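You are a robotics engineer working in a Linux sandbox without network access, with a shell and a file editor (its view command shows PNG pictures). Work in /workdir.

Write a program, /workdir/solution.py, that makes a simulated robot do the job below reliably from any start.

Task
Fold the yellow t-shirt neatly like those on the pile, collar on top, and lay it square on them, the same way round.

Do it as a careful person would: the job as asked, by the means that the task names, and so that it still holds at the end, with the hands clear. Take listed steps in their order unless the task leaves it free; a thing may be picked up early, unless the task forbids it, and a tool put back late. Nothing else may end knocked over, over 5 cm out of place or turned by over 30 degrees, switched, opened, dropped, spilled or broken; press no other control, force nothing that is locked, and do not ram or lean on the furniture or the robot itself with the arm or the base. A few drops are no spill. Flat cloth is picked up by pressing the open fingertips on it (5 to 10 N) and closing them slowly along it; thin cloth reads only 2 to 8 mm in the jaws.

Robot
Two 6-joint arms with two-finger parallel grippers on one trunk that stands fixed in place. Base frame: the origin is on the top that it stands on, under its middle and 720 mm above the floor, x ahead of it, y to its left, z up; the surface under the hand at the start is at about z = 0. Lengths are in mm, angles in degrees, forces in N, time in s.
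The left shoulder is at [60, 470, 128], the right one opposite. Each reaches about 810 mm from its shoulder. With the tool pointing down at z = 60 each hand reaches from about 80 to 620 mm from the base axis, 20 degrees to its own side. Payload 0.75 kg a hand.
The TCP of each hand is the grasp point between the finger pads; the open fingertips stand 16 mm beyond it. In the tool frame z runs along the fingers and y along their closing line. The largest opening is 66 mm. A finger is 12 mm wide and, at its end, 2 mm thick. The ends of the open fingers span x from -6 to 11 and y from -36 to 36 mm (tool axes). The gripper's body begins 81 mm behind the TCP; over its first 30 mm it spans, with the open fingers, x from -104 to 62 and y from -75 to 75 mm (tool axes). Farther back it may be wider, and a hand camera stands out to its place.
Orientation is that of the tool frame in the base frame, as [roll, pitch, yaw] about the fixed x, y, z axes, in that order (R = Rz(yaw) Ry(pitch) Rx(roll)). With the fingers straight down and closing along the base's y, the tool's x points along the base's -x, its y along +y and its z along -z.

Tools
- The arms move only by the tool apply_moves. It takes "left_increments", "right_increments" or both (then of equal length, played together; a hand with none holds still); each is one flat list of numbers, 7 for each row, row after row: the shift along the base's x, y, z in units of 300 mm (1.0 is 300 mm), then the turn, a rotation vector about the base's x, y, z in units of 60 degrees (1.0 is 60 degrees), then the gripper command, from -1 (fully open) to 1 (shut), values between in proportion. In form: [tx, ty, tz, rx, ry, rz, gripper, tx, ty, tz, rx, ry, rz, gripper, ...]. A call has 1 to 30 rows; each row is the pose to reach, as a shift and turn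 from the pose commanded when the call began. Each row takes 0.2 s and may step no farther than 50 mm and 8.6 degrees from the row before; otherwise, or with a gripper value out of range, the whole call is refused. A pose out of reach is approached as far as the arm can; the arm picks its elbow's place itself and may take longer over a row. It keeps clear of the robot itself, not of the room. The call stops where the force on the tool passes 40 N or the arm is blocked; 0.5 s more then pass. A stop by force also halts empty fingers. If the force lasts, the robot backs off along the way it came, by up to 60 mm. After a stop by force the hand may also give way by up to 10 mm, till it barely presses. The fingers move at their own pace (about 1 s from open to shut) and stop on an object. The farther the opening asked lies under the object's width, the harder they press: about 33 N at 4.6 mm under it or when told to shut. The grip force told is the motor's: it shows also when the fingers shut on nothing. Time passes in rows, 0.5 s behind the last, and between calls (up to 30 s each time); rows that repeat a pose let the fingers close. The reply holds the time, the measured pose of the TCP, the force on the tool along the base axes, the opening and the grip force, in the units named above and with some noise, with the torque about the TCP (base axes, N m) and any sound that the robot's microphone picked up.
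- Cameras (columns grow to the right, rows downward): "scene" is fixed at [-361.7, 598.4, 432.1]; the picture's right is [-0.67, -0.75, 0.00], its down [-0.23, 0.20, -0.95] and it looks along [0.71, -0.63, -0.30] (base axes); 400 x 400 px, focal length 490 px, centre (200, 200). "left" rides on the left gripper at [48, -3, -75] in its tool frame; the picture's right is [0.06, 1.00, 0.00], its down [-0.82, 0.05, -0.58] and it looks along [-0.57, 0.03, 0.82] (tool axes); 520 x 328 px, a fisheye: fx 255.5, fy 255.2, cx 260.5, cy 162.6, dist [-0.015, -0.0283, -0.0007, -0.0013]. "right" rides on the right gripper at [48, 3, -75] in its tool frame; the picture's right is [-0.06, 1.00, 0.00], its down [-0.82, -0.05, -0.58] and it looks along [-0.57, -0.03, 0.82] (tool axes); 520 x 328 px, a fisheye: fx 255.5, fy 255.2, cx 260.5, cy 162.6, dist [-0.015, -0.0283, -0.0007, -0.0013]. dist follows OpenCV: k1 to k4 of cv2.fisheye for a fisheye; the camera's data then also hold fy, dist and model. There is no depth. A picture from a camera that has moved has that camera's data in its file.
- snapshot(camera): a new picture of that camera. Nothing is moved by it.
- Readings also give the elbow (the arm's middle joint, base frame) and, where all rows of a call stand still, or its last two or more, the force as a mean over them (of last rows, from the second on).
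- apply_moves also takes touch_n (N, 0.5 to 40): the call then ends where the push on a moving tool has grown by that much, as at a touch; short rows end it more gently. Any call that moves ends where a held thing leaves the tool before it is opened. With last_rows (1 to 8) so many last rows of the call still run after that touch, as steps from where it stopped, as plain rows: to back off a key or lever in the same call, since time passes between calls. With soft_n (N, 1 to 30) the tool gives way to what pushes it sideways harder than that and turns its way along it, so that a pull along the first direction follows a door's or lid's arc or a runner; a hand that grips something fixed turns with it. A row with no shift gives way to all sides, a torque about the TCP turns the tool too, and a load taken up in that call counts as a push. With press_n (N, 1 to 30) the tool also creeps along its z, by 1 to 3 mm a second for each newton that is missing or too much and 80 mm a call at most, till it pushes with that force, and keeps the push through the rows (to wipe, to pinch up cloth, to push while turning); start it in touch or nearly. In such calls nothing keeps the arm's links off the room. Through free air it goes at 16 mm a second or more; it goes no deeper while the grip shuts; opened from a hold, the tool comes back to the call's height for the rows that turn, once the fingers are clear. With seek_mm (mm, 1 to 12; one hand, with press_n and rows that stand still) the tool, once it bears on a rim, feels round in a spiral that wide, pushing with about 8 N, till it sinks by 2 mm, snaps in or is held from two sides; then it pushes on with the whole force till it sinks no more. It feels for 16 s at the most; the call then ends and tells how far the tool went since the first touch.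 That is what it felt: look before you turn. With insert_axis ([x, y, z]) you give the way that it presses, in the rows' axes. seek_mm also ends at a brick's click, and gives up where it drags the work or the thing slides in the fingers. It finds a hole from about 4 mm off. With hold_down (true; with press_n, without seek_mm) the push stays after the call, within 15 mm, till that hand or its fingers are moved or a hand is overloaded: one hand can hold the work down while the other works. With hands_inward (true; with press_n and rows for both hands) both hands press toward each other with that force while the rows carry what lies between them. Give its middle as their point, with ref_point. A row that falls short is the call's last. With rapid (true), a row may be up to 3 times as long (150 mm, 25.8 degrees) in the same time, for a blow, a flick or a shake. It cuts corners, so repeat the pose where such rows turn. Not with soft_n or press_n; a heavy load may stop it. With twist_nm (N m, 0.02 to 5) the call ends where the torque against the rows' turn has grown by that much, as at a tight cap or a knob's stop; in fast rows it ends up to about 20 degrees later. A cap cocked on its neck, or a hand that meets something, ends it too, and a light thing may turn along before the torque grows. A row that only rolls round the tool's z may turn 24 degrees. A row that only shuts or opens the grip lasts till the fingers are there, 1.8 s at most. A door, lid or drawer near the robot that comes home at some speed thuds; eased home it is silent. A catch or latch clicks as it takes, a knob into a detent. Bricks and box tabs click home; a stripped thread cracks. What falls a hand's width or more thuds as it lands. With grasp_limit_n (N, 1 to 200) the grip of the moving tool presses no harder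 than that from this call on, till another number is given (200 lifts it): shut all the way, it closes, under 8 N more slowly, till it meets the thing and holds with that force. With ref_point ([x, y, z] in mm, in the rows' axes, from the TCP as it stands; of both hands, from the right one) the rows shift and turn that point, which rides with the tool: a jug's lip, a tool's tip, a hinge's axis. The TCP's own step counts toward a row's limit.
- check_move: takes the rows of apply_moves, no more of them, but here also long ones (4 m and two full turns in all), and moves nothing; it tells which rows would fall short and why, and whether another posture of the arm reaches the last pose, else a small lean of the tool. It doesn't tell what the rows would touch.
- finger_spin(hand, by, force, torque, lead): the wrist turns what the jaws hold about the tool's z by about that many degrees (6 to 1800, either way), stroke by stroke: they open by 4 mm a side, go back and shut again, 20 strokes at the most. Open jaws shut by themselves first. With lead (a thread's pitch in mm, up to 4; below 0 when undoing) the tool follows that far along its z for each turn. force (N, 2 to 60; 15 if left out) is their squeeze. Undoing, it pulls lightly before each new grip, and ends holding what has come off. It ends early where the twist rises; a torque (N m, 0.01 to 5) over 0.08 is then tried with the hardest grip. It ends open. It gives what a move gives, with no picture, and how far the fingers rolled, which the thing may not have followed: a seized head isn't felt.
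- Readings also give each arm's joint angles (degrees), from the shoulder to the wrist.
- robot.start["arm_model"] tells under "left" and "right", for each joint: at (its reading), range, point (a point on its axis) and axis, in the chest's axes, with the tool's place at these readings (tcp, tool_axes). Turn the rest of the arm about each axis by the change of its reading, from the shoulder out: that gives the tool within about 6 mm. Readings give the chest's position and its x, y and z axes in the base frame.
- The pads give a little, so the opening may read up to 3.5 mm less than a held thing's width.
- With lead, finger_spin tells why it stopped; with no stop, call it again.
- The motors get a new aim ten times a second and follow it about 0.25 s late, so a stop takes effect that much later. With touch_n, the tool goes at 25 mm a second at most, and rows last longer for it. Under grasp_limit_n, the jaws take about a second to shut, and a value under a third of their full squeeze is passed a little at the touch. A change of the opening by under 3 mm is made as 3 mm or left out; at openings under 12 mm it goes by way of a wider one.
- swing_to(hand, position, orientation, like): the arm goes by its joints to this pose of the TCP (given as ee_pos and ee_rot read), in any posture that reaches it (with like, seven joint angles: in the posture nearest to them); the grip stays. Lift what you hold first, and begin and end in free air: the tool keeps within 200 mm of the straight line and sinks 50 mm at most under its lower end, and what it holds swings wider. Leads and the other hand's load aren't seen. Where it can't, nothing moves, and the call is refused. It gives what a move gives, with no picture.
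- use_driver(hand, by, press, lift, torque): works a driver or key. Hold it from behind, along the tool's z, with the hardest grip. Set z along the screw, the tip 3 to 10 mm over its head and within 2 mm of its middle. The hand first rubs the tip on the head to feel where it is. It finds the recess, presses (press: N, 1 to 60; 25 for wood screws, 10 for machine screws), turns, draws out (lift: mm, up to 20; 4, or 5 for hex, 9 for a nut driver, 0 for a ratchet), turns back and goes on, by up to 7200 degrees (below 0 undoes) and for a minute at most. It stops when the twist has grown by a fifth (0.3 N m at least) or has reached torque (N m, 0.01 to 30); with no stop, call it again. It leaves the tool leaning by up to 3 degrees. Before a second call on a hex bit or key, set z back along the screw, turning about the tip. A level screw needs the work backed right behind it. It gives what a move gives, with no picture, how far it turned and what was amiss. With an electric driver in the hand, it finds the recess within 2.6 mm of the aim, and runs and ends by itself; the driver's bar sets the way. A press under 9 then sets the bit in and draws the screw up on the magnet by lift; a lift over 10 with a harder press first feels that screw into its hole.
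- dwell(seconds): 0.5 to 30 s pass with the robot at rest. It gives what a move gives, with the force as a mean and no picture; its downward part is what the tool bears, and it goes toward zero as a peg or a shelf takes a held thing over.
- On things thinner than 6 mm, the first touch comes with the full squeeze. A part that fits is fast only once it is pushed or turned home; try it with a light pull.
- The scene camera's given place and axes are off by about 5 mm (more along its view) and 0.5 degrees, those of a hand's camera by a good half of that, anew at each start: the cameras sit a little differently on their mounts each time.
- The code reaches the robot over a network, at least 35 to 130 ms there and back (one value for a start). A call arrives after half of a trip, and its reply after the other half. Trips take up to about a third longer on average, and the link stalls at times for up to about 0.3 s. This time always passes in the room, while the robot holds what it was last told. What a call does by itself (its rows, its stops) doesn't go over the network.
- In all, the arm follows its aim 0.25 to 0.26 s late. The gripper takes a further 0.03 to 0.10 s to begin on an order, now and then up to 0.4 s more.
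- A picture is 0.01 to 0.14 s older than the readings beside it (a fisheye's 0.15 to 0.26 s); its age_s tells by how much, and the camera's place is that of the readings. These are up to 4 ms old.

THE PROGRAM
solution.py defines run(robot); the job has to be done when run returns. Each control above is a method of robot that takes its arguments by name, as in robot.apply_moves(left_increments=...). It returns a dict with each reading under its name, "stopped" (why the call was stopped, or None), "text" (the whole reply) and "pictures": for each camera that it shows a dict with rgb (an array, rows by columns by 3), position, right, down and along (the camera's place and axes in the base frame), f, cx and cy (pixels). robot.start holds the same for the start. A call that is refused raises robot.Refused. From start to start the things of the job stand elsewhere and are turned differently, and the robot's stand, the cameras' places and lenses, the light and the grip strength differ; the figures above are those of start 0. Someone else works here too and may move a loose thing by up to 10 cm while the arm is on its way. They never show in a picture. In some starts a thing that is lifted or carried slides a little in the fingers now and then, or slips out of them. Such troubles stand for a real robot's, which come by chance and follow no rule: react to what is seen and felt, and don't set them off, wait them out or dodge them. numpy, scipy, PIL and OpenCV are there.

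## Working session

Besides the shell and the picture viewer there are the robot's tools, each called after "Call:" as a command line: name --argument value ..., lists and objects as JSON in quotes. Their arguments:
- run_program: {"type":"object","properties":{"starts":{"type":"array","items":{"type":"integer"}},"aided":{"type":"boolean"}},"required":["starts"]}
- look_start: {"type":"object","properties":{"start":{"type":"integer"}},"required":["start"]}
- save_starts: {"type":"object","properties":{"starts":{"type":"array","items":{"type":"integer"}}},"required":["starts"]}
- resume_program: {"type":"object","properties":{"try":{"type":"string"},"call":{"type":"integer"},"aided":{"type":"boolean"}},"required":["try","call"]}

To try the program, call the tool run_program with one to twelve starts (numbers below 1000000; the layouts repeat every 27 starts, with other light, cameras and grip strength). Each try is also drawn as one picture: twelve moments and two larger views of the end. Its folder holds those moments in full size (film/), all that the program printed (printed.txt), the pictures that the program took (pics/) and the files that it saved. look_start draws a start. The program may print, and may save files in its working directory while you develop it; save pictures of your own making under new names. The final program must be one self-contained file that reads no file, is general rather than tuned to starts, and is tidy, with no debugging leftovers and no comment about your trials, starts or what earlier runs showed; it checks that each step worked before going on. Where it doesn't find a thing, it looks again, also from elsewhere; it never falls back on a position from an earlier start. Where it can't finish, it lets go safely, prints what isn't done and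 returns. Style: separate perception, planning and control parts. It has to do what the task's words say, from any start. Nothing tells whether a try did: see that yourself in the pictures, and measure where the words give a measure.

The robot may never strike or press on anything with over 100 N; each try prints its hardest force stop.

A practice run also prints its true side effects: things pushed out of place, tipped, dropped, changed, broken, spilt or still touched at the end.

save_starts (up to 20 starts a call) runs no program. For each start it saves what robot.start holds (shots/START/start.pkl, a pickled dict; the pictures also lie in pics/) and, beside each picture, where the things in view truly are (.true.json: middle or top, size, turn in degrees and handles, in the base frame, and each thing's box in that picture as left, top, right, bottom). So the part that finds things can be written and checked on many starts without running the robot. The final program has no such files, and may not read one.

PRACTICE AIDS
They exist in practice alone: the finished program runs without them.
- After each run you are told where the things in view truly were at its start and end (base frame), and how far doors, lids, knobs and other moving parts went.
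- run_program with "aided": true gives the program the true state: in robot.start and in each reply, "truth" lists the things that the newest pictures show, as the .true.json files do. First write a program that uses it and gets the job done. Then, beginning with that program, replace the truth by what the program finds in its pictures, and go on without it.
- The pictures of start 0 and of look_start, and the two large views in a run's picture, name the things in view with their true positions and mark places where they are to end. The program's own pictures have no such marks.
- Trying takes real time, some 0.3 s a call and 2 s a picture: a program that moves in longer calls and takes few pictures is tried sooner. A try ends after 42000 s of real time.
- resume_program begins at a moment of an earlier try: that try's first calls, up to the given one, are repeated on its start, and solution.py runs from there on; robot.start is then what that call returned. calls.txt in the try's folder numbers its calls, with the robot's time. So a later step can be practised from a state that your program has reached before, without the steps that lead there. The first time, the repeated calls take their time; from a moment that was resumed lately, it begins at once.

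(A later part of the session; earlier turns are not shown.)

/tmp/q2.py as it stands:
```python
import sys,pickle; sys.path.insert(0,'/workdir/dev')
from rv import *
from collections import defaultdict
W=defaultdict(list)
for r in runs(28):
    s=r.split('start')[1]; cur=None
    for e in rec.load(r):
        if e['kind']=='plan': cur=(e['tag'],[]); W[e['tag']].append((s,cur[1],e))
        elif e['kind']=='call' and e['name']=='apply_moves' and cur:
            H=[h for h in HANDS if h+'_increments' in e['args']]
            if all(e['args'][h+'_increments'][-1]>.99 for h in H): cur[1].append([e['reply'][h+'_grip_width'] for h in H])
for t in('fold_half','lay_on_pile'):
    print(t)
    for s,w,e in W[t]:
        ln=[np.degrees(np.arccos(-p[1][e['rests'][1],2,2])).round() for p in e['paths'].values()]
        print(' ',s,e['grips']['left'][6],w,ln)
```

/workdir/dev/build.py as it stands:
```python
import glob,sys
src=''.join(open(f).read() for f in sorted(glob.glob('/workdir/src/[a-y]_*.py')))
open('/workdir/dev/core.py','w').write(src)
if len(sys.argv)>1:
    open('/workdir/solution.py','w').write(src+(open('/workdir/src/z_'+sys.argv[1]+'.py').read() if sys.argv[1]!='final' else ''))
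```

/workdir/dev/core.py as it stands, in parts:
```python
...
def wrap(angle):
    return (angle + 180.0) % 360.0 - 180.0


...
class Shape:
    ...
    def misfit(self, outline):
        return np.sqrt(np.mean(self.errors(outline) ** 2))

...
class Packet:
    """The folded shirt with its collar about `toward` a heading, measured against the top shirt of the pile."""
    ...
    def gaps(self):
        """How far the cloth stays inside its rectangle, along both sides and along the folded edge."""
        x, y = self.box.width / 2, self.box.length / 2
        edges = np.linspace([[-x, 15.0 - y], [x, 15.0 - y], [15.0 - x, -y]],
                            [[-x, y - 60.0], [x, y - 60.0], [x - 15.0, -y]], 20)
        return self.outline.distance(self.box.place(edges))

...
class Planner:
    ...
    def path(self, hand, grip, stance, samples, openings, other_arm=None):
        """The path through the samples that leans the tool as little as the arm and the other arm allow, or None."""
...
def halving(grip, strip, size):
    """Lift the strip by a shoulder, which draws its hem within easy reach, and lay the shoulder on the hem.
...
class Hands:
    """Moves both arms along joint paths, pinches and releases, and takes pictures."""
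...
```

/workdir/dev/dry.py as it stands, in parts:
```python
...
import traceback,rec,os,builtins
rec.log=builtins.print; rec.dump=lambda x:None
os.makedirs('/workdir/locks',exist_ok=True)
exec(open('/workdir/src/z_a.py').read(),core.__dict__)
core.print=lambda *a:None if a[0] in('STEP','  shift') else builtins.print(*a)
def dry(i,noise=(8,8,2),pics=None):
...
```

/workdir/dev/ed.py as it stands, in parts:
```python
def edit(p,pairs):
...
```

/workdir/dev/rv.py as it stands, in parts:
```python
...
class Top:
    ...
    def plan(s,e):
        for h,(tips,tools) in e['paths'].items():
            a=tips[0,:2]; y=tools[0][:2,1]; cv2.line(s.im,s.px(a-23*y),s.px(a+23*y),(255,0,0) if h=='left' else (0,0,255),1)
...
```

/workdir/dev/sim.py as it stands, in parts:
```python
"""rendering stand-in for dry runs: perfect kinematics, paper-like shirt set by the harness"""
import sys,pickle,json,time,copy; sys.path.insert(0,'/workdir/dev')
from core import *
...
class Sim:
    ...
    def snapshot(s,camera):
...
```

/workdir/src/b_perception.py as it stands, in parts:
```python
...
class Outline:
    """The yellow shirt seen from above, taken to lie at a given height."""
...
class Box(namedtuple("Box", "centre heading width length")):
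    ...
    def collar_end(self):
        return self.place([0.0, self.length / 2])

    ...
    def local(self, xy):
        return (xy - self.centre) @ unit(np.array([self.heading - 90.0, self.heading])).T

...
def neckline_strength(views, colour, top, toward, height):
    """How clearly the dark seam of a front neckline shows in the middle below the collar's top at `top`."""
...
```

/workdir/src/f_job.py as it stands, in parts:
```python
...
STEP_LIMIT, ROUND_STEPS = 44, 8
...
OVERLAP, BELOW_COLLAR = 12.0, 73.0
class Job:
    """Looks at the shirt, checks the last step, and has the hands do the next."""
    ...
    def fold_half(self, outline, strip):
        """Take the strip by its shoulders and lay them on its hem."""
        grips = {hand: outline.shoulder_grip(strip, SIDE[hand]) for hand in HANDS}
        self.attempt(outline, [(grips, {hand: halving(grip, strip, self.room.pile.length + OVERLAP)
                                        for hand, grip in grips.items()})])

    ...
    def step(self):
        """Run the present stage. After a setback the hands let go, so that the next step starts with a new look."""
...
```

```bash
cd /workdir; sed -n 114p src/f_job.py; cat > /tmp/e2.py <<'EOF'
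import sys; sys.path.insert(0,'/workdir/dev')
from ed import edit
edit('f_job.py',[('''        self.attempt(outline, [(grips, {hand: halving(grip, strip, self.room.pile.length + OVERLAP)
                                        for hand, grip in grips.items()})])''','''        size = self.room.pile.length + OVERLAP
        self.attempt(outline, [(grips, {hand: halving(grip, strip, size) for hand, grip in grips.items()})])''')])
EOF
python3 /tmp/e2.py
cat > src/z_a.py <<'EOF'


# --- practice recorder ---
import pickle,time,traceback,builtins
np.set_printoptions(precision=1,suppress=True,linewidth=200)
def print(*a):
    with open('log.txt','a') as f: builtins.print(*a,file=f)
def dump(x):
    with open('rec.pkl','ab') as f: pickle.dump(x,f)
class Rec:
    def __init__(s,robot):
        s.r=robot; s.start=robot.start; s.Refused=robot.Refused; s.n=0; s.t0=time.time(); s.Y=None; s.tag=''; s.shut=False
    def note(s,name,a,r):
        s.n+=1
        for t in r.get('truth') or []:
            if t['name'][0]=='y': s.Y=t
        dump(dict(kind='call',n=s.n,name=name,args=a,tag=s.tag,reply={k:v for k,v in r.items() if k!='pictures' or name=='snapshot'}))
    def __getattr__(s,name):
        def f(**a):
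            t=time.time(); r=getattr(s.r,name)(**a); s.note(name,a,r)
            if name=='apply_moves':
                H=[h for h in('left','right') if h+'_increments' in a]
                g=[a[h+'_increments'][-1] for h in H]
                if max(g)>-.99 or r['stopped'] or 'reach' in r['text']:
                    print(f"  [{s.n}] t={r['time_s']} real {time.time()-t:.0f}",*[f"{h[0]} {np.array(r[h+'_ee_pos'])} F{np.array(r[h+'_wrist_force'])} w{r[h+'_grip_width']}" for h in H],r['stopped'] or '',*[f'{k}:{v}' for k,v in r.items() if 'reach' in k or 'sound' in k])
                shut=max(g)>.99
                if shut or s.shut:
                    s.snapshot(camera='scene')
                    if s.tag not in('drag','lay_by_ends'):
                        for h in H: s.snapshot(camera=h)
                s.shut=shut
            return r
        return f
MOVES=16
class Dev(Job):
    moves=0; rounds=0; force=False
    def survey(self):
        Job.survey(self); print('pile',np.r_[self.room.pile.centre,self.room.pile[1:]],self.room.pile_top,'placement',self.placement.frame[:2])
    def enter(self,stage):
        if stage==self.spread and self.stage==self.stack: self.rounds+=1
        Job.enter(self,stage)
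    def look(self,*a):
        before=self.room.pile; o=Job.look(self,*a); p=self.room.pile
        print('  pile','unseen' if p is before else np.r_[p.centre-before.centre,p.heading-before.heading])
        dump(dict(kind='look',n=self.hands.robot.n,height=o.height,nviews=len(o.views),play=[v.play for v in o.views],errors={h:a.errors for h,a in self.hands.arms.items()},points=o.points,truth=self.hands.robot.Y,pile=tuple(self.room.pile),top=self.room.pile_top,walls=self.room.walls,shape=self.shapes and (tuple(self.shapes[-1].frame),self.shapes[-1].folds)))
        return o
    def fold_side(self,outline,frame,fold,*a):
        s=self.shapes[0]; print(' fold',np.round(fold,1),[int(x) for x in a],'shape',frame.centre,round(frame.heading,1),np.ravel(s.folds),round(s.misfit(outline),1)); Job.fold_side(self,outline,frame,fold,*a)
    def fold_half(self,o,b):
        print(' strip',np.r_[b.centre,b[1:]]); Job.fold_half(self,o,b)
    def attempt(self,*a):
        if self.force and self.moves>=MOVES: raise StopIteration
        r=Job.attempt(self,*a); self.moves+=1; return r
_ff,_pf,_loft=Packet.fold_flaw,Packet.place_flaw,loft
def ff(self,leeway):
    b,m,g,o=self.box,self.model,self.gaps(),self.outline; f=_ff(self,leeway); on=o.height>20
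    s=neckline_strength(o.views,'yellow',b.collar_end(),b.heading,o.height+6.)
    print('ON PILE' if on else ' packet',np.r_[m.local(b.centre),wrap(b.heading-m.heading)] if on else np.r_[b.centre,b.heading],f'{b.width:.0f}x{b.length:.0f} f{o.area/b.width/b.length:.2f} g{np.median(g,0).max():.0f}/{g.max():.0f} s{100*s:.1f}',f); return f
def pf(self,leeway):
    f=_pf(self,leeway); print('PLACE',f or 'OK'); job=JOB[0]
    if not f and job.force and job.rounds==0: job.hands.robot.snapshot(camera='scene'); return 'forced'
    return f
def loft(*a):
    r=_loft(*a); print('loft',r); return r
Packet.fold_flaw,Packet.place_flaw=ff,pf
def traced(name):
    f=getattr(Dev,name)
    def g(self,*a,**k):
        print('STEP',name,'call',self.hands.robot.n,'real',round(time.time()-self.hands.robot.t0)); self.hands.robot.tag=name; return f(self,*a,**k)
    setattr(Dev,name,g)
for name in('drag','lay_by_hem','lay_by_ends','fold_side','fold_half','lay_on_pile'): traced(name)
_carry=Hands.carry
def carry(self,plan,outline):
    dump(dict(kind='plan',n=self.robot.n,tag=self.robot.tag,paths={h:tuple(p) for h,p in plan.paths.items()},rests=plan.rests,grips={h:tuple(c) for h,c in plan.grips.items()})); return _carry(self,plan,outline)
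Hands.carry=carry
_shift=Outline.shift_in
def shift_in(self,*a):
    s=_shift(self,*a); print('  shift',s); return s
Outline.shift_in=shift_in
JOB=[None]
def script(job,R):
    JOB[0]=job; job.force='truth' in R.start
    for _ in range(MOVES+6 if job.force else STEP_LIMIT):
        try: job.step()
        except StopIteration: return print('CUT')
        if job.stage is None: return print('DONE',job.flaw)
def run(robot):
    R=Rec(robot)
    try: script(Dev(R),R)
    except Exception: print(traceback.format_exc())
EOF
python3 dev/build.py; awk 'length>120{print FILENAME": "FNR": "length}' src/[a-f]_*.py; sed -n 1,200p dev/sim.py | cut -c1-220
```

```text
        """Hold the shirt by its hem corners and lay it in its place; the other side up, unless it lies there already."""
src/f_job.py: 114: 121
"""rendering stand-in for dry runs: perfect kinematics, paper-like shirt set by the harness"""
import sys,pickle,json,time,copy; sys.path.insert(0,'/workdir/dev')
from core import *
import core
from cam import rays,tile,save
np.set_printoptions(precision=1,suppress=True,linewidth=200)
def full(h,q):
    s=-SIDE[h]; q=q*[s,1,1,s,1,s]; return list(np.insert(q,2,0.))
class Sim:
    class Refused(Exception): pass
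    def __init__(s,i):
        s.start=pickle.load(open(f'/workdir/shots/{i}/start.pkl','rb'))
        arms,V,s.pile,s.top,s.walls=pickle.load(open(f'/tmp/cal_{i}.pkl','rb'))
        s.mount={v.arm.hand:v for v in V[:2]}
        s.poly=[Outline(V,3.).points]; s.z=3.; s.neck=None
        rng=np.random.default_rng(i); s.tex=blur(rng.normal(size=(700,900)),2.); s.tex/=s.tex.std()
        s.q={h:np.delete(s.start[h+'_joint angles'],2)*[-SIDE[h],1,1,-SIDE[h],1,-SIDE[h]] for h in HANDS}
        s.cmd={h:(tcp(forward(h,s.q[h])),forward(h,s.q[h]).tool) for h in HANDS}; s.w={h:66. for h in HANDS}; s.t=0; s.arm={h:Arm(h) for h in HANDS}
        s.room=Room(); s.room.walls=(s.walls[0][5:-5],s.walls[1][5:-5]); s.room.pile,s.room.pile_top=s.pile,s.top
        s.trace=[]; s.awake=0
        uv=np.moveaxis(np.mgrid[0:328,0:520],0,-1)[...,::-1]
        s.rays={h:rays({**v.picture,'right':[1,0,0],'down':[0,1,0],'along':[0,0,1]},uv) for h,v in s.mount.items()}
        s.fing={h:np.all([~v.open for v in V if v.arm.hand==h],0) for h in HANDS}
    def reply(s):
        r={'stopped':None,'text':'','time_s':round(s.t,1),'pictures':{}}
        for h in HANDS: r[h+'_joint angles']=full(h,s.q[h]); r[h+'_grip_width']=s.w[h]; r[h+'_wrist_force']=[0,0,0]; r[h+'_ee_pos']=list(tcp(forward(h,s.q[h])))
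        return r
    def apply_moves(s,**a):
        M={h:np.array(a[h+'_increments']).reshape(-1,7) for h in HANDS if h+'_increments' in a}
        n=len(next(iter(M.values()))); assert 1<=n<=30 and all(len(m)==n for m in M.values()); o=dict(s.cmd)
        worst=99; mg=99
        for k in range(n):
            for h,m in M.items():
                p=o[h][0]+m[k,:3]*300; R=rotation(m[k,3:6]*60)@o[h][1]
                assert length(p-s.cmd[h][0])<50 and length(rotation_between(s.cmd[h][1],R))<8.6,(length(p-s.cmd[h][0]),length(rotation_between(s.cmd[h][1],R)))
                assert -1<=m[k,6]<=1
                s.cmd[h]=(p,R); tip=p+16*R[:,2]; tip[2]=max(tip[2],s.room.surface(tip[:2])-1)
                s.q[h]=inverse(h,tip,R); w=33*(1-m[k,6]); s.w[h]=max(w,4.)
                if s.t>3: mg=min(mg,joint_margin(s.q[h]))
            B=[forward(h,s.q[h]) for h in HANDS]
            worst=min(worst,gap_between(*B,max(s.w.values()))-28,*(s.room.clearance(b,s.w[h])+6 for h,b in zip(HANDS,B)))
            s.trace.append((s.t,{h:forward(h,s.q[h]) for h in HANDS},dict(s.w)))
        dt=.2*n+.6; s.t+=dt
        if min(s.w.values())<60: s.awake+=dt
        if worst<0 or mg<-3: print(f'   !! t={s.t:.1f} clearance {worst:.0f} margin {mg:.0f}')
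        return s.reply()
    def swing_to(s,**a): s.t+=1; return s.reply()
    def snapshot(s,camera):
        if camera=='scene': return {'pictures':{}}
        v=s.mount[camera]; rd=forward(camera,s.q[camera]); tr=s.arm[camera].links(s.q[camera])
        pic={**v.picture,'position':rd.tip+rd.tool@v.mount_place}
        pic['right'],pic['down'],pic['along']=v.mount_axes@rd.tool.T
        P=tr.tip+tr.tool@v.mount_place; D=s.rays[camera]@(v.mount_axes@tr.tool.T); D[...,2]=np.minimum(D[...,2],-1e-3)
        at=lambda z:(P+D*((z-P[2])/D[...,2])[...,None])[...,:2]
        G=at(0); im=np.array([110,150,120.])*(1+.03*lookup(s.tex,(G+[400,900])/2))[...,None]
        im[(s.room.wall_distance(G[::4,::4])<0).repeat(4,0).repeat(4,1)]=200
        def neck(B,G,top):
            L=B.local(G); return (np.abs(L[...,0])<50)&(np.abs(L[...,1]-top+62-42*np.abs(L[...,0]/58)**2.6)<2.5)
        G=at(s.top-10); im[s.pile.distance(G)<0]=[200,90,80]; G=at(s.top); im[neck(s.pile,G,s.pile.length/2)]=[150,65,60]
        m=np.zeros((420,512),np.uint8)
        for p in s.poly:
            cv2.fillPoly(m,[(to_cells(p)[:,::-1]*16).astype(np.int32)],1,shift=4) if p.dtype!=bool else np.copyto(m,1,where=p)
        G=at(s.z); im[lookup(m.astype(float),to_cells(G))>.5]=[215,165,50]
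        if s.neck is not None: im[neck(s.neck,at(s.z+10),s.neck.length/2)]=[160,120,35]
        im[s.fing[camera]]=45
        pic['rgb']=np.clip(im+np.random.normal(0,1.5,im.shape),0,255).astype(np.uint8); s.t+=.1
        return {'pictures':{camera:pic}}
    def set_shape(s,shape): s.poly=[shape.distance(GRID,SHIRT)<0]; s.z=[3,6,10,16][len(shape.folds)]
```

```bash
cd /workdir; sed -i 's/Hold the shirt by its hem corners and lay it in its place; the other side up, unless it lies there already./Hold the shirt by its hem corners and lay it in its place, the other side up unless it was just laid so./' src/f_job.py; python3 dev/build.py; awk 'length>120{print FILENAME": "FNR": "length}' src/[a-f]_*.py
python3 - <<'EOF'
s=open('/workdir/dev/dry.py').read()
s=s.replace("rec.log=builtins.print; rec.dump=lambda x:None\n","").replace("os.makedirs('/workdir/locks',exist_ok=True)\n","").replace("core.print=lambda","core.dump=lambda x:None; core.print=lambda")
open('/workdir/dev/dry.py','w').write(s)
s=open('/workdir/dev/feas4.py').read(); print(s.count('last[0]'))
EOF
cd dev; (python3 dry.py 6 2>&1 | cut -c1-200 > /tmp/d6.txt &  python3 dry.py 14 2>&1 | cut -c1-200 > /tmp/d14.txt; wait); cat /tmp/d6.txt /tmp/d14.txt
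```

```text
2
pile [ 136.8 -155.5   -1.5  179.4  218.2] 38.0 placement (array([376.,  84.]), np.float64(117.5))
  pile [ 0.1 -0.2 -0. ]
6 drag cpu 37.5 sim 16.7 awake 13.0  l [ 92. 274.] skew 0 lean 0/65/0 top 520
  pile [0. 0. 0.]
6 lay_by_ends cpu 3.6 sim 17.2 awake 11.8  l [560. 347.] skew 0 lean 0/0/0 top 340 r [271.  35.] skew 0 lean 0/20/15 top 340
  pile [-0.1  0.1  0.2]
6 lay_by_hem cpu 3.5 sim 19.6 awake 14.2  l [301. 295.] skew 0 lean 0/40/35 top 425 r [276.   2.] skew -0 lean 0/90/0 top 425
  pile [ 0. -0.  0.]
 fold [ 1.5 89.7] [1, 1] shape [374.8  92.1] 120.2 [] 0.7
6 fold_side cpu 1.6 sim 14.2 awake 8.6  l [522. 293.] skew 0 lean 0/0/0 top 90 r [603.  -9.] skew -10 lean 42/47/18 top 67
  pile [-0.  0.  0.]
 fold [178.5  94.9] [1, 1] shape [375.2  92.3] 120.2 [-2.  84.6] 0.6
6 fold_side cpu 1.6 sim 16.6 awake 8.0  l [128.  64.] skew 0 lean 0/0/0 top 90 r [ 350. -156.] skew -0 lean 0/0/0 top 67
  pile [0. 0. 0.]
 strip [376.4  90.4 120.3 184.  420.9]
   !! t=247.5 clearance 15 margin -3
6 fold_half cpu 1.6 sim 20.2 awake 11.4  l [351. 292.] skew 0 lean 3/23/13 top 205 r [213. 212.] skew -1 lean 42/48/35 top 205
  pile [ 0.1  0.2 -0.1]
 packet [387.3  71.9 300. ] 183x217 f0.95 g3/6 s11.1 None
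loft 26.0
Setback: the fingers caught too little cloth
   !! t=283.5 clearance -1 margin 2
   !! t=288.3 clearance -3 margin 2
  pile [0.1 0.  0.1]
 packet [387.3  71.9 300. ] 183x217 f0.95 g3/6 s11.1 None
loft 26.0
Setback: the fingers caught too little cloth
  pile [-0.1  0.   0. ]
 packet [387.5  72.  300. ] 184x217 f0.95 g3/6 s11.2 None
loft 26.0
Setback: the hands cannot reach the shirt as it lies
  pile [ 0.  -0.3 -0.2]
6 drag cpu 17.2 sim 16.7 awake 12.6  l [274. 117.] skew 0 lean 0/65/0 top 520
  pile [0. 0. 0.]
6 lay_by_ends cpu 3.5 sim 17.2 awake 11.8  l [560. 347.] skew 0 lean 0/0/0 top 340 r [271.  35.] skew 0 lean 0/20/15 top 340
  pile [0. 0. 0.]
6 lay_by_hem cpu 3.6 sim 19.8 awake 14.4  l [284. 273.] skew 0 lean 0/40/35 top 425 r [287. -21.] skew -0 lean 0/90/0 top 425
  pile [-0.1  0.1  0.2]
 fold [ 1.5 89.7] [1, 1] shape [380.2  85.5] 115.4 [] 0.7
6 fold_side cpu 1.6 sim 14.0 awake 8.4  l [543. 273.] skew 0 lean 0/0/0 top 90 r [600. -34.] skew 0 lean 35/38/15 top 67
  pile [ 0.1 -0.1 -0.2]
 fold [178.5  95.2] [1, 1] shape [381.1  85.7] 115.3 [-1.9 84.2] 0.6
6 fold_side cpu 1.6 sim 13.4 awake 8.0  l [132.  78.] skew 0 lean 0/0/0 top 90 r [ 335. -160.] skew 0 lean 0/0/0 top 67
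  pile [-0.1  0.1  0.2]
 strip [381.8  83.2 115.4 183.6 420.5]
6 fold_half cpu 1.6 sim 20.2 awake 11.4  l [373. 287.] skew 0 lean 3/28/18 top 205 r [229. 220.] skew 9 lean 42/51/28 top 205
  pile [ 0.1  0.2 -0.1]
 packet [390.4  64.  295.4] 184x217 f0.95 g3/6 s11.5 None
loft 26.0
Setback: the fingers caught too little cloth
   !! t=569.8 clearance -1 margin 27
  pile [-0.  -0.3 -0. ]
 packet [390.4  64.  295.4] 184x217 f0.95 g3/6 s11.4 None
loft 26.0
Setback: the fingers caught too little cloth
  pile [ 0.   0.4 -0.1]
 packet [390.4  64.  295.4] 184x217 f0.95 g3/6 s11.4 None
loft 26.0
Setback: the hands cannot reach the shirt as it lies
  pile [ 0.1 -0.3 -0. ]
6 drag cpu 16.6 sim 16.7 awake 12.4  l [282. 121.] skew 0 lean 0/65/0 top 520
  pile [-0.1  0.1  0.2]
6 lay_by_ends cpu 3.6 sim 17.2 awake 11.8  l [560. 347.] skew 0 lean 0/0/0 top 340 r [271.  35.] skew 0 lean 0/20/15 top 340
  pile [ 0.1 -0.1 -0.2]
6 lay_by_hem cpu 3.5 sim 19.8 awake 14.4  l [277. 270.] skew 0 lean 0/40/35 top 425 r [270. -23.] skew 0 lean 0/90/0 top 425
  pile [-0.1  0.1  0.2]
 fold [ 1.5 89.7] [1, 1] shape [386.   94.2] 121.1 [] 0.7
6 fold_side cpu 1.5 sim 14.8 awake 9.2  l [529. 298.] skew 0 lean 0/0/0 top 90 r [616.  -4.] skew -20 lean 42/50/19 top 67
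  pile [0. 0. 0.]
 fold [178.5  95.3] [1, 1] shape [386.9  94.8] 121.0 [-1.8 84.1] 0.6
6 fold_side cpu 1.6 sim 16.6 awake 8.0  l [140.  63.] skew 0 lean 0/0/0 top 90 r [ 365. -154.] skew 0 lean 0/0/0 top 67
  pile [ 0.1 -0.1 -0.2]
 strip [387.5  92.6 121.2 185.  421.2]
   !! t=821.9 clearance 14 margin -6
6 fold_half cpu 1.7 sim 20.0 awake 11.4  l [359. 295.] skew 0 lean 3/28/16 top 205 r [222. 212.] skew -1 lean 42/48/33 top 205
  pile [0.1 0.3 0.1]
 packet [398.5  74.  301. ] 184x217 f0.95 g3/6 s11.6 None
loft 26.0
Setback: the fingers caught too little cloth
   !! t=857.7 clearance -1 margin 23
  pile [-0.  -0.   0.1]
 packet [398.5  74.  301. ] 184x217 f0.95 g3/6 s11.6 None
loft 26.0
Setback: the fingers caught too little cloth
  pile [-0.1  0.   0. ]
 packet [398.5  74.  301. ] 184x217 f0.95 g3/6 s11.7 None
loft 26.0
Setback: the hands cannot reach the shirt as it lies
  pile [ 0.  -0.3 -0.2]
6 drag cpu 16.9 sim 16.7 awake 12.6  l [284. 119.] skew 0 lean 0/65/0 top 520
  pile [-0.1  0.1  0.2]
6 lay_by_ends cpu 3.4 sim 17.2 awake 11.8  l [560. 347.] skew 0 lean 0/0/0 top 340 r [271.  35.] skew 0 lean 0/20/15 top 340
  pile [0. 0. 0.]
6 lay_by_hem cpu 3.5 sim 19.6 awake 14.2  l [284. 281.] skew 0 lean 0/40/35 top 425 r [274. -13.] skew 0 lean 0/90/0 top 425
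  pile [ 0.1 -0.1 -0.2]
 fold [ 1.5 89.7] [1, 1] shape [369.4  84.7] 118.0 [] 0.7
6 fold_side cpu 1.5 sim 14.0 awake 8.2  l [523. 279.] skew -0 lean 0/0/0 top 90 r [594. -24.] skew 0 lean 42/44/18 top 67
  pile [0. 0. 0.]
 fold [178.5  95. ] [1, 1] shape [369.9  84.9] 118.0 [-1.9 84.4] 0.6
6 fold_side cpu 1.5 sim 13.4 awake 8.0  l [122.  66.] skew 0 lean 0/0/0 top 90 r [ 336. -163.] skew 0 lean 0/0/0 top 67
  pile [-0.1  0.1  0.2]
 strip [370.9  82.8 118.1 184.5 420.7]
6 fold_half cpu 1.7 sim 20.2 awake 11.4  l [353. 285.] skew 0 lean 3/23/15 top 205 r [212. 210.] skew -1 lean 42/47/34 top 205
  pile [ 0.1  0.2 -0.1]
 packet [381.   63.  298.2] 183x218 f0.95 g3/5 s11.7 None
loft 26.0
Setback: the fingers caught too little cloth
   !! t=1143.6 clearance -0 margin 28
  pile [0. 0. 0.]
 packet [380.6  63.1 298.3] 183x218 f0.95 g3/5 s11.1 None
loft 26.0
Setback: the fingers caught too little cloth
  pile [0. 0. 0.]
 packet [380.6  63.1 298.3] 183x218 f0.95 g3/5 s11.0 None
loft 26.0
Setback: the hands cannot reach the shirt as it lies
  pile [-0.1 -0.2  0.1]
6 drag cpu 17.5 sim 16.7 awake 12.6  l [268. 113.] skew 0 lean 0/65/0 top 520
  pile [ 0.1 -0.1 -0.2]
6 lay_by_ends cpu 3.5 sim 17.2 awake 11.8  l [560. 347.] skew 0 lean 0/0/0 top 340 r [271.  35.] skew 0 lean 0/20/15 top 340
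  pile [-0.1  0.1  0.2]
6 lay_by_hem cpu 1.8 sim 22.0 awake 14.2  l [265. 246.] skew 0 lean 0/40/35 top 425 r [269. -46.] skew -0 lean 0/90/0 top 425
  pile [ 0.1 -0.1 -0.2]
 fold [ 1.5 89.7] [1, 1] shape [369.1  93.7] 118.2 [] 0.7
6 fold_side cpu 1.5 sim 14.2 awake 8.4  l [522. 289.] skew 0 lean 0/0/0 top 90 r [594. -15.] skew 0 lean 42/44/19 top 67
  pile [ 0.  -0.1 -0.1]
 fold [178.5  95.5] [1, 1] shape [369.8  94.2] 118.3 [-2.  83.9] 0.6
6 fold_side cpu 1.5 sim 16.6 awake 8.0  l [121.  74.] skew 0 lean 0/0/0 top 90 r [ 336. -154.] skew 0 lean 0/0/0 top 67
  pile [-0.2  0.2  0.3]
 strip [370.9  91.3 118.3 184.4 421.7]
6 fold_half cpu 1.6 sim 20.2 awake 11.4  l [351. 295.] skew 0 lean 3/23/13 top 205 r [211. 220.] skew 9 lean 42/50/30 top 205
  pile [-0.   0.1 -0.2]
 packet [380.2  72.5 298.3] 184x217 f0.94 g3/5 s11.6 None
loft 26.0
Setback: the fingers caught too little cloth
6 total sim 1420 awake 362
pile [  -3.3 -177.3   -8.5  179.3  220. ] 44.0 placement (array([304.,  12.]), np.float64(92.5))
  pile [-0.2  0.   0.1]
14 drag cpu 42.0 sim 16.1 awake 12.2  l [ 35. 301.] skew 0 lean 14/65/0 top 520
  pile [ 0.1 -0.   0. ]
14 lay_by_ends cpu 1.6 sim 18.8 awake 11.4  l [451. 418.] skew -0 lean 0/10/10 top 340 r [257.  37.] skew 0 lean 0/10/10 top 340
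  pile [ 0.1 -0.   0. ]
14 lay_by_hem cpu 1.7 sim 22.8 awake 15.0  l [203. 229.] skew 0 lean 0/50/45 top 425 r [186. -63.] skew 0 lean 0/95/0 top 425
  pile [0. 0. 0.]
 fold [ 1.5 89.7] [1, 1] shape [280.5   9.3] 95.0 [] 0.7
14 fold_side cpu 1.5 sim 13.4 awake 8.2  l [498. 129.] skew 10 lean 21/21/0 top 90 r [ 445. -179.] skew 0 lean 0/0/0 top 67
  pile [ 0.1  0.1 -0.2]
 fold [178.5  95.1] [1, 1] shape [281.1   9.3] 95.0 [-2.  84.2] 0.6
14 fold_side cpu 3.4 sim 13.4 awake 8.0  l [46. 89.] skew 0 lean 14/14/0 top 90 r [ 152. -205.] skew 0 lean 0/0/0 top 67
  pile [-0.  -0.1  0. ]
 strip [280.5   6.8  95.  184.2 421.4]
14 fold_half cpu 1.6 sim 30.2 awake 11.8  l [343. 201.] skew 0 lean 3/38/38 top 205 r [185. 187.] skew 19 lean 35/39/30 top 205
  pile [ 0.  -0.2  0. ]
 packet [281.8 -14.2 275.7] 184x218 f0.94 g4/8 s11.5 None
loft 26.0
Setback: the fingers caught too little cloth
   !! t=285.9 clearance -4 margin 9
  pile [0.1 0.  0.1]
 packet [281.8 -14.2 275.7] 184x218 f0.94 g4/8 s11.6 None
loft 26.0
Setback: the fingers caught too little cloth
   !! t=323.9 clearance -5 margin 9
  pile [ 0.   0.2 -0. ]
 packet [281.8 -14.2 275.7] 184x218 f0.94 g4/8 s11.5 None
loft 26.0
Setback: the hands cannot reach the shirt as it lies
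  pile [-0.2 -0.1  0. ]
14 drag cpu 29.1 sim 16.9 awake 12.0  l [198.  74.] skew 0 lean 0/65/0 top 520
  pile [-0.1  0.   0. ]
14 lay_by_ends cpu 1.6 sim 18.8 awake 11.4  l [451. 418.] skew -0 lean 0/10/10 top 340 r [257.  37.] skew 0 lean 0/10/10 top 340
  pile [-0.1  0.   0. ]
14 lay_by_hem cpu 1.8 sim 22.8 awake 15.0  l [184. 223.] skew 0 lean 0/45/45 top 425 r [194. -68.] skew 0 lean 0/95/0 top 425
  pile [ 0.3 -0.   0. ]
 fold [ 1.5 89.7] [1, 1] shape [297.   33.4] 90.7 [] 0.7
14 fold_side cpu 1.6 sim 16.0 awake 8.2  l [523. 136.] skew -40 lean 21/21/0 top 90 r [ 445. -169.] skew 0 lean 0/0/0 top 67
  pile [0. 0. 0.]
 fold [178.5  94.8] [1, 1] shape [297.3  33.3] 90.8 [-2.  84.5] 0.7
14 fold_side cpu 1.5 sim 15.8 awake 8.0  l [ 69. 129.] skew 0 lean 0/0/0 top 90 r [ 154. -171.] skew -0 lean 0/0/0 top 67
  pile [0. 0. 0.]
 strip [296.   31.1  90.7 182.7 421.6]
   !! t=523.8 clearance -1 margin 12
14 fold_half cpu 1.9 sim 24.8 awake 12.0  l [373. 221.] skew 0 lean 3/28/18 top 205 r [214. 218.] skew 39 lean 42/50/15 top 205
  pile [ 0.  -0.2 -0.1]
 packet [298.8   8.8 270. ] 182x218 f0.96 g4/8 s11.1 None
loft 26.0
   !! t=569.0 clearance -1 margin 10
Setback: the fingers caught too little cloth
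   !! t=574.6 clearance -6 margin 5
  pile [0.1 0.2 0.1]
 packet [298.8   8.8 270. ] 182x218 f0.96 g4/8 s11.0 None
loft 26.0
   !! t=607.2 clearance -0 margin 10
Setback: the fingers caught too little cloth
   !! t=612.8 clearance -6 margin 5
  pile [ 0.1 -0.3  0. ]
 packet [298.8   8.8 270. ] 182x218 f0.96 g4/8 s11.1 None
loft 26.0
Setback: the hands cannot reach the shirt as it lies
  pile [-0.2  0.3 -0.1]
14 drag cpu 30.9 sim 16.9 awake 12.0  l [221. 105.] skew 0 lean 0/65/0 top 520
  pile [-0.  -0.   0.1]
14 lay_by_ends cpu 1.5 sim 18.8 awake 11.4  l [451. 418.] skew -0 lean 0/10/10 top 340 r [257.  37.] skew 0 lean 0/10/10 top 340
  pile [ 0.   0.1 -0. ]
   !! t=727.5 clearance 64 margin -3
14 lay_by_hem cpu 1.7 sim 22.8 awake 15.0  l [194. 249.] skew 0 lean 0/50/45 top 425 r [191. -43.] skew 0 lean 0/95/0 top 425
  pile [-0.  -0.1  0. ]
 fold [ 1.5 89.7] [1, 1] shape [304.8   8.1] 93.2 [] 0.7
14 fold_side cpu 1.5 sim 13.4 awake 8.2  l [526. 120.] skew 40 lean 21/21/0 top 90 r [ 463. -186.] skew 0 lean 0/0/0 top 67
  pile [0. 0. 0.]
 fold [178.5  95. ] [1, 1] shape [305.4   7.9] 93.2 [-2.  84.3] 0.7
14 fold_side cpu 1.4 sim 15.8 awake 8.0  l [73. 94.] skew -0 lean 0/0/0 top 90 r [ 169. -203.] skew 0 lean 0/0/0 top 67
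  pile [-0. -0.  0.]
 strip [304.7   5.   93.2 184.  420.2]
   !! t=821.3 clearance -2 margin 1
   !! t=823.1 clearance -8 margin 1
14 fold_half cpu 1.5 sim 24.2 awake 11.8  l [374. 198.] skew 0 lean 3/38/38 top 205 r [214. 189.] skew 19 lean 42/44/30 top 205
  pile [ 0.  -0.2 -0.1]
 packet [306.8 -16.1 273. ] 183x218 f0.95 g3/7 s11.5 None
loft 26.0
Setback: the fingers caught too little cloth
  pile [0.1 0.2 0.1]
 packet [306.8 -16.1 273. ] 183x218 f0.95 g3/7 s11.6 None
loft 26.0
Setback: the hands cannot reach the shirt as it lies
  pile [-0.2 -0.1  0. ]
14 drag cpu 28.2 sim 16.9 awake 12.0  l [225.  76.] skew 0 lean 0/65/0 top 520
  pile [-0.1 -0.1  0. ]
14 lay_by_ends cpu 1.6 sim 18.8 awake 11.4  l [451. 418.] skew -0 lean 0/10/10 top 340 r [257.  37.] skew 0 lean 0/10/10 top 340
  pile [0.1 0.1 0. ]
14 lay_by_hem cpu 1.6 sim 22.8 awake 15.0  l [164. 209.] skew 0 lean 0/50/45 top 425 r [182. -84.] skew -0 lean 0/95/0 top 425
  pile [-0. -0.  0.]
 fold [ 1.5 89.7] [1, 1] shape [305.5  10.1] 93.3 [] 0.8
14 fold_side cpu 1.5 sim 13.4 awake 8.2  l [527. 122.] skew 40 lean 21/21/0 top 90 r [ 462. -184.] skew 0 lean 0/0/0 top 67
  pile [0. 0. 0.]
 fold [178.5  94.9] [1, 1] shape [306.2  10.3] 93.3 [-2.1 84.4] 0.7
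14 fold_side cpu 1.6 sim 15.8 awake 8.0  l [73. 96.] skew -0 lean 0/0/0 top 90 r [ 171. -200.] skew 0 lean 0/0/0 top 67
  pile [-0. -0.  0.]
 strip [306.1   7.6  93.2 184.  421.2]
   !! t=1074.0 clearance -2 margin -1
14 fold_half cpu 1.5 sim 24.2 awake 11.8  l [376. 199.] skew 0 lean 3/38/38 top 205 r [216. 190.] skew 19 lean 42/44/32 top 205
  pile [ 0.  -0.2 -0.1]
 packet [307.2 -13.8 272.9] 184x218 f0.95 g3/6 s11.8 None
loft 26.0
Setback: the fingers caught too little cloth
   !! t=1107.8 clearance -5 margin 9
  pile [0. 0. 0.]
 packet [307.  -13.7 273.1] 184x217 f0.95 g3/6 s11.2 None
loft 26.0
Setback: the hands cannot reach the shirt as it lies
  pile [-0.2  0.2  0.1]
14 drag cpu 27.4 sim 16.9 awake 12.0  l [227.  78.] skew 0 lean 0/65/0 top 520
  pile [ 0.1 -0.   0. ]
14 lay_by_ends cpu 1.5 sim 18.8 awake 11.4  l [451. 418.] skew -0 lean 0/10/10 top 340 r [257.  37.] skew 0 lean 0/10/10 top 340
  pile [0. 0. 0.]
14 lay_by_hem cpu 1.6 sim 22.8 awake 15.0  l [189. 224.] skew 0 lean 0/45/45 top 425 r [196. -67.] skew 0 lean 0/95/0 top 425
  pile [0. 0. 0.]
 fold [ 1.5 89.7] [1, 1] shape [290.7  16.8] 91.1 [] 0.7
14 fold_side cpu 1.3 sim 13.4 awake 8.2  l [516. 121.] skew 30 lean 28/28/0 top 90 r [ 441. -183.] skew 0 lean 0/0/0 top 67
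  pile [-0.  -0.  -0.1]
 fold [178.5  94.9] [1, 1] shape [291.1  16.7] 91.2 [-2.1 84.4] 0.7
14 fold_side cpu 1.4 sim 15.8 awake 8.0  l [ 61. 112.] skew 0 lean 0/0/0 top 90 r [ 150. -188.] skew 0 lean 0/0/0 top 67
  pile [-0.1  0.1  0.1]
 strip [290.   13.9  91.2 182.7 420.3]
14 fold_half cpu 2.0 sim 25.4 awake 11.8  l [366. 204.] skew 0 lean 3/33/23 top 205 r [206. 200.] skew 29 lean 35/44/9 top 205
   !! t=1325.7 clearance -0 margin 10
  pile [ 0.2 -0.2  0. ]
 packet [292.   -7.4 271.2] 183x218 f0.95 g3/6 s11.5 None
loft 26.0
Setback: the fingers caught too little cloth
   !! t=1353.5 clearance -0 margin 6
  pile [ 0.   0.  -0.1]
 packet [292.   -7.4 271.2] 183x218 f0.95 g3/6 s11.3 None
loft 26.0
Setback: the hands cannot reach the shirt as it lies
  pile [-0.   0.1  0.1]
14 drag cpu 27.5 sim 16.9 awake 12.0  l [214.  89.] skew 0 lean 0/65/0 top 520
14 total sim 1402 awake 367
```

```bash
cd /workdir/dev; sed -i 's/s.w\[h\]=max(w,4.)/s.w[h]=max(w,7.)/' sim.py; (python3 dry.py 6 2>&1 | cut -c1-200 > /tmp/d6.txt &  python3 dry.py 22 2>&1 | cut -c1-200 > /tmp/d14.txt; wait); tail -n 7 /tmp/d6.txt /tmp/d14.txt; python3 /tmp/q2.py 28 2>&1 | cut -c1-160 | tail -20
```

```text
==> /tmp/d6.txt <==
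loft 26.0
6 lay_on_pile cpu 5.6 sim 17.2 awake 9.2  l [468.  74.] skew 0 lean 9/14/9 top 195 r [345.   6.] skew 3 lean 36/36/36 top 195
  pile unseen
ON PILE [-0.6 -0.1  0. ] 182x221 f1.00 g0/1 s12.9 None
PLACE OK
DONE None
6 total sim 308 awake 75

==> /tmp/d14.txt <==
loft 26.0
22 lay_on_pile cpu 6.9 sim 18.0 awake 9.8  l [459.  72.] skew 0 lean 9/43/43 top 192 r [331.  13.] skew 12 lean 29/34/20 top 192
  pile unseen
ON PILE [-0.5 -0.1  0. ] 186x223 f1.00 g0/2 s12.8 None
PLACE OK
DONE None
22 total sim 302 awake 76
  43 50.0 [[3.4, 3.8], [3.4, 3.8], [3.1, 3.6], [3.1, 3.6]] [np.float64(5.0), np.float64(49.0)]
  43 50.0 [[4.3, 5.5], [4.3, 5.5], [3.4, 4.8], [3.4, 5.0]] [np.float64(3.0), np.float64(49.0)]
  48 50.0 [[2.2, 4.3], [2.2, 4.3], [2.2, 4.0], [2.2, 4.0]] [np.float64(3.0), np.float64(48.0)]
  48 50.0 [[3.6, 3.6], [3.6, 3.6], [3.2, 3.2], [3.2, 3.2]] [np.float64(3.0), np.float64(45.0)]
  49 50.0 [[4.0, 4.0], [4.0, 4.0], [3.6, 4.0], [3.6, 4.0]] [np.float64(5.0), np.float64(49.0)]
lay_on_pile
  28 60.0 [[6.8, 7.2], [6.8, 7.2], [6.1, 6.5], [5.8, 6.5]] [np.float64(38.0), np.float64(6.0)]
  29 60.0 [[7.8, 6.8], [7.8, 6.8], [7.0, 6.0], [7.0, 6.0]] [np.float64(28.0), np.float64(10.0)]
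  31 52.0 [[6.8, 9.4], [6.7, 9.4], [6.0, 8.2], [6.0, 8.2]] [np.float64(30.0), np.float64(10.0)]
  31 60.0 [[11.9, 8.6], [10.6, 8.6], [9.4, 8.0], [9.2, 8.0]] [np.float64(44.0), np.float64(5.0)]
  38 52.0 [[7.6, 7.6], [7.6, 7.6], [6.8, 6.5], [6.5, 6.5]] [np.float64(45.0), np.float64(10.0)]
  40 52.0 [[7.8, 4.8], [7.8, 4.8], [7.0, 4.5], [7.0, 4.5]] [np.float64(19.0), np.float64(10.0)]
  40 60.0 [[7.2, 7.5], [7.2, 7.5], [6.8, 6.8], [6.8, 6.8]] [np.float64(23.0), np.float64(13.0)]
  41 60.0 [[8.5, 7.4], [8.5, 7.4], [7.8, 7.4], [7.8, 7.0]] [np.float64(46.0), np.float64(9.0)]
  42 60.0 [[8.9, 7.0], [8.9, 7.0], [8.5, 6.7], [8.5, 6.7]] [np.float64(38.0), np.float64(5.0)]
  43 60.0 [[7.9, 8.4], [7.9, 8.4], [7.4, 7.4], [7.2, 7.4]] [np.float64(34.0), np.float64(10.0)]
  43 52.0 [[7.0, 7.0], [7.0, 7.0], [6.0, 6.2], [6.0, 6.5]] [np.float64(30.0), np.float64(6.0)]
  48 52.0 [[4.3, 7.9], [4.3, 7.9], [4.3, 7.6], [4.3, 7.6]] [np.float64(35.0), np.float64(10.0)]
  48 60.0 [[6.5, 7.2], [6.5, 7.2], [6.1, 6.8], [6.1, 6.8]] [np.float64(38.0), np.float64(9.0)]
  49 52.0 [[4.6, 4.0], [4.6, 4.0], [4.0, 3.6], [4.0, 3.6]] [np.float64(35.0), np.float64(6.0)]
```

```bash
cd /workdir; python3 dev/build.py a; python3 -c "import ast;ast.parse(open('solution.py').read())"; grep -n "workdir\|open(" solution.py; cp -r src src_032
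```

```text
1685:    with open('log.txt','a') as f: builtins.print(*a,file=f)
1687:    with open('rec.pkl','ab') as f: pickle.dump(x,f)
```

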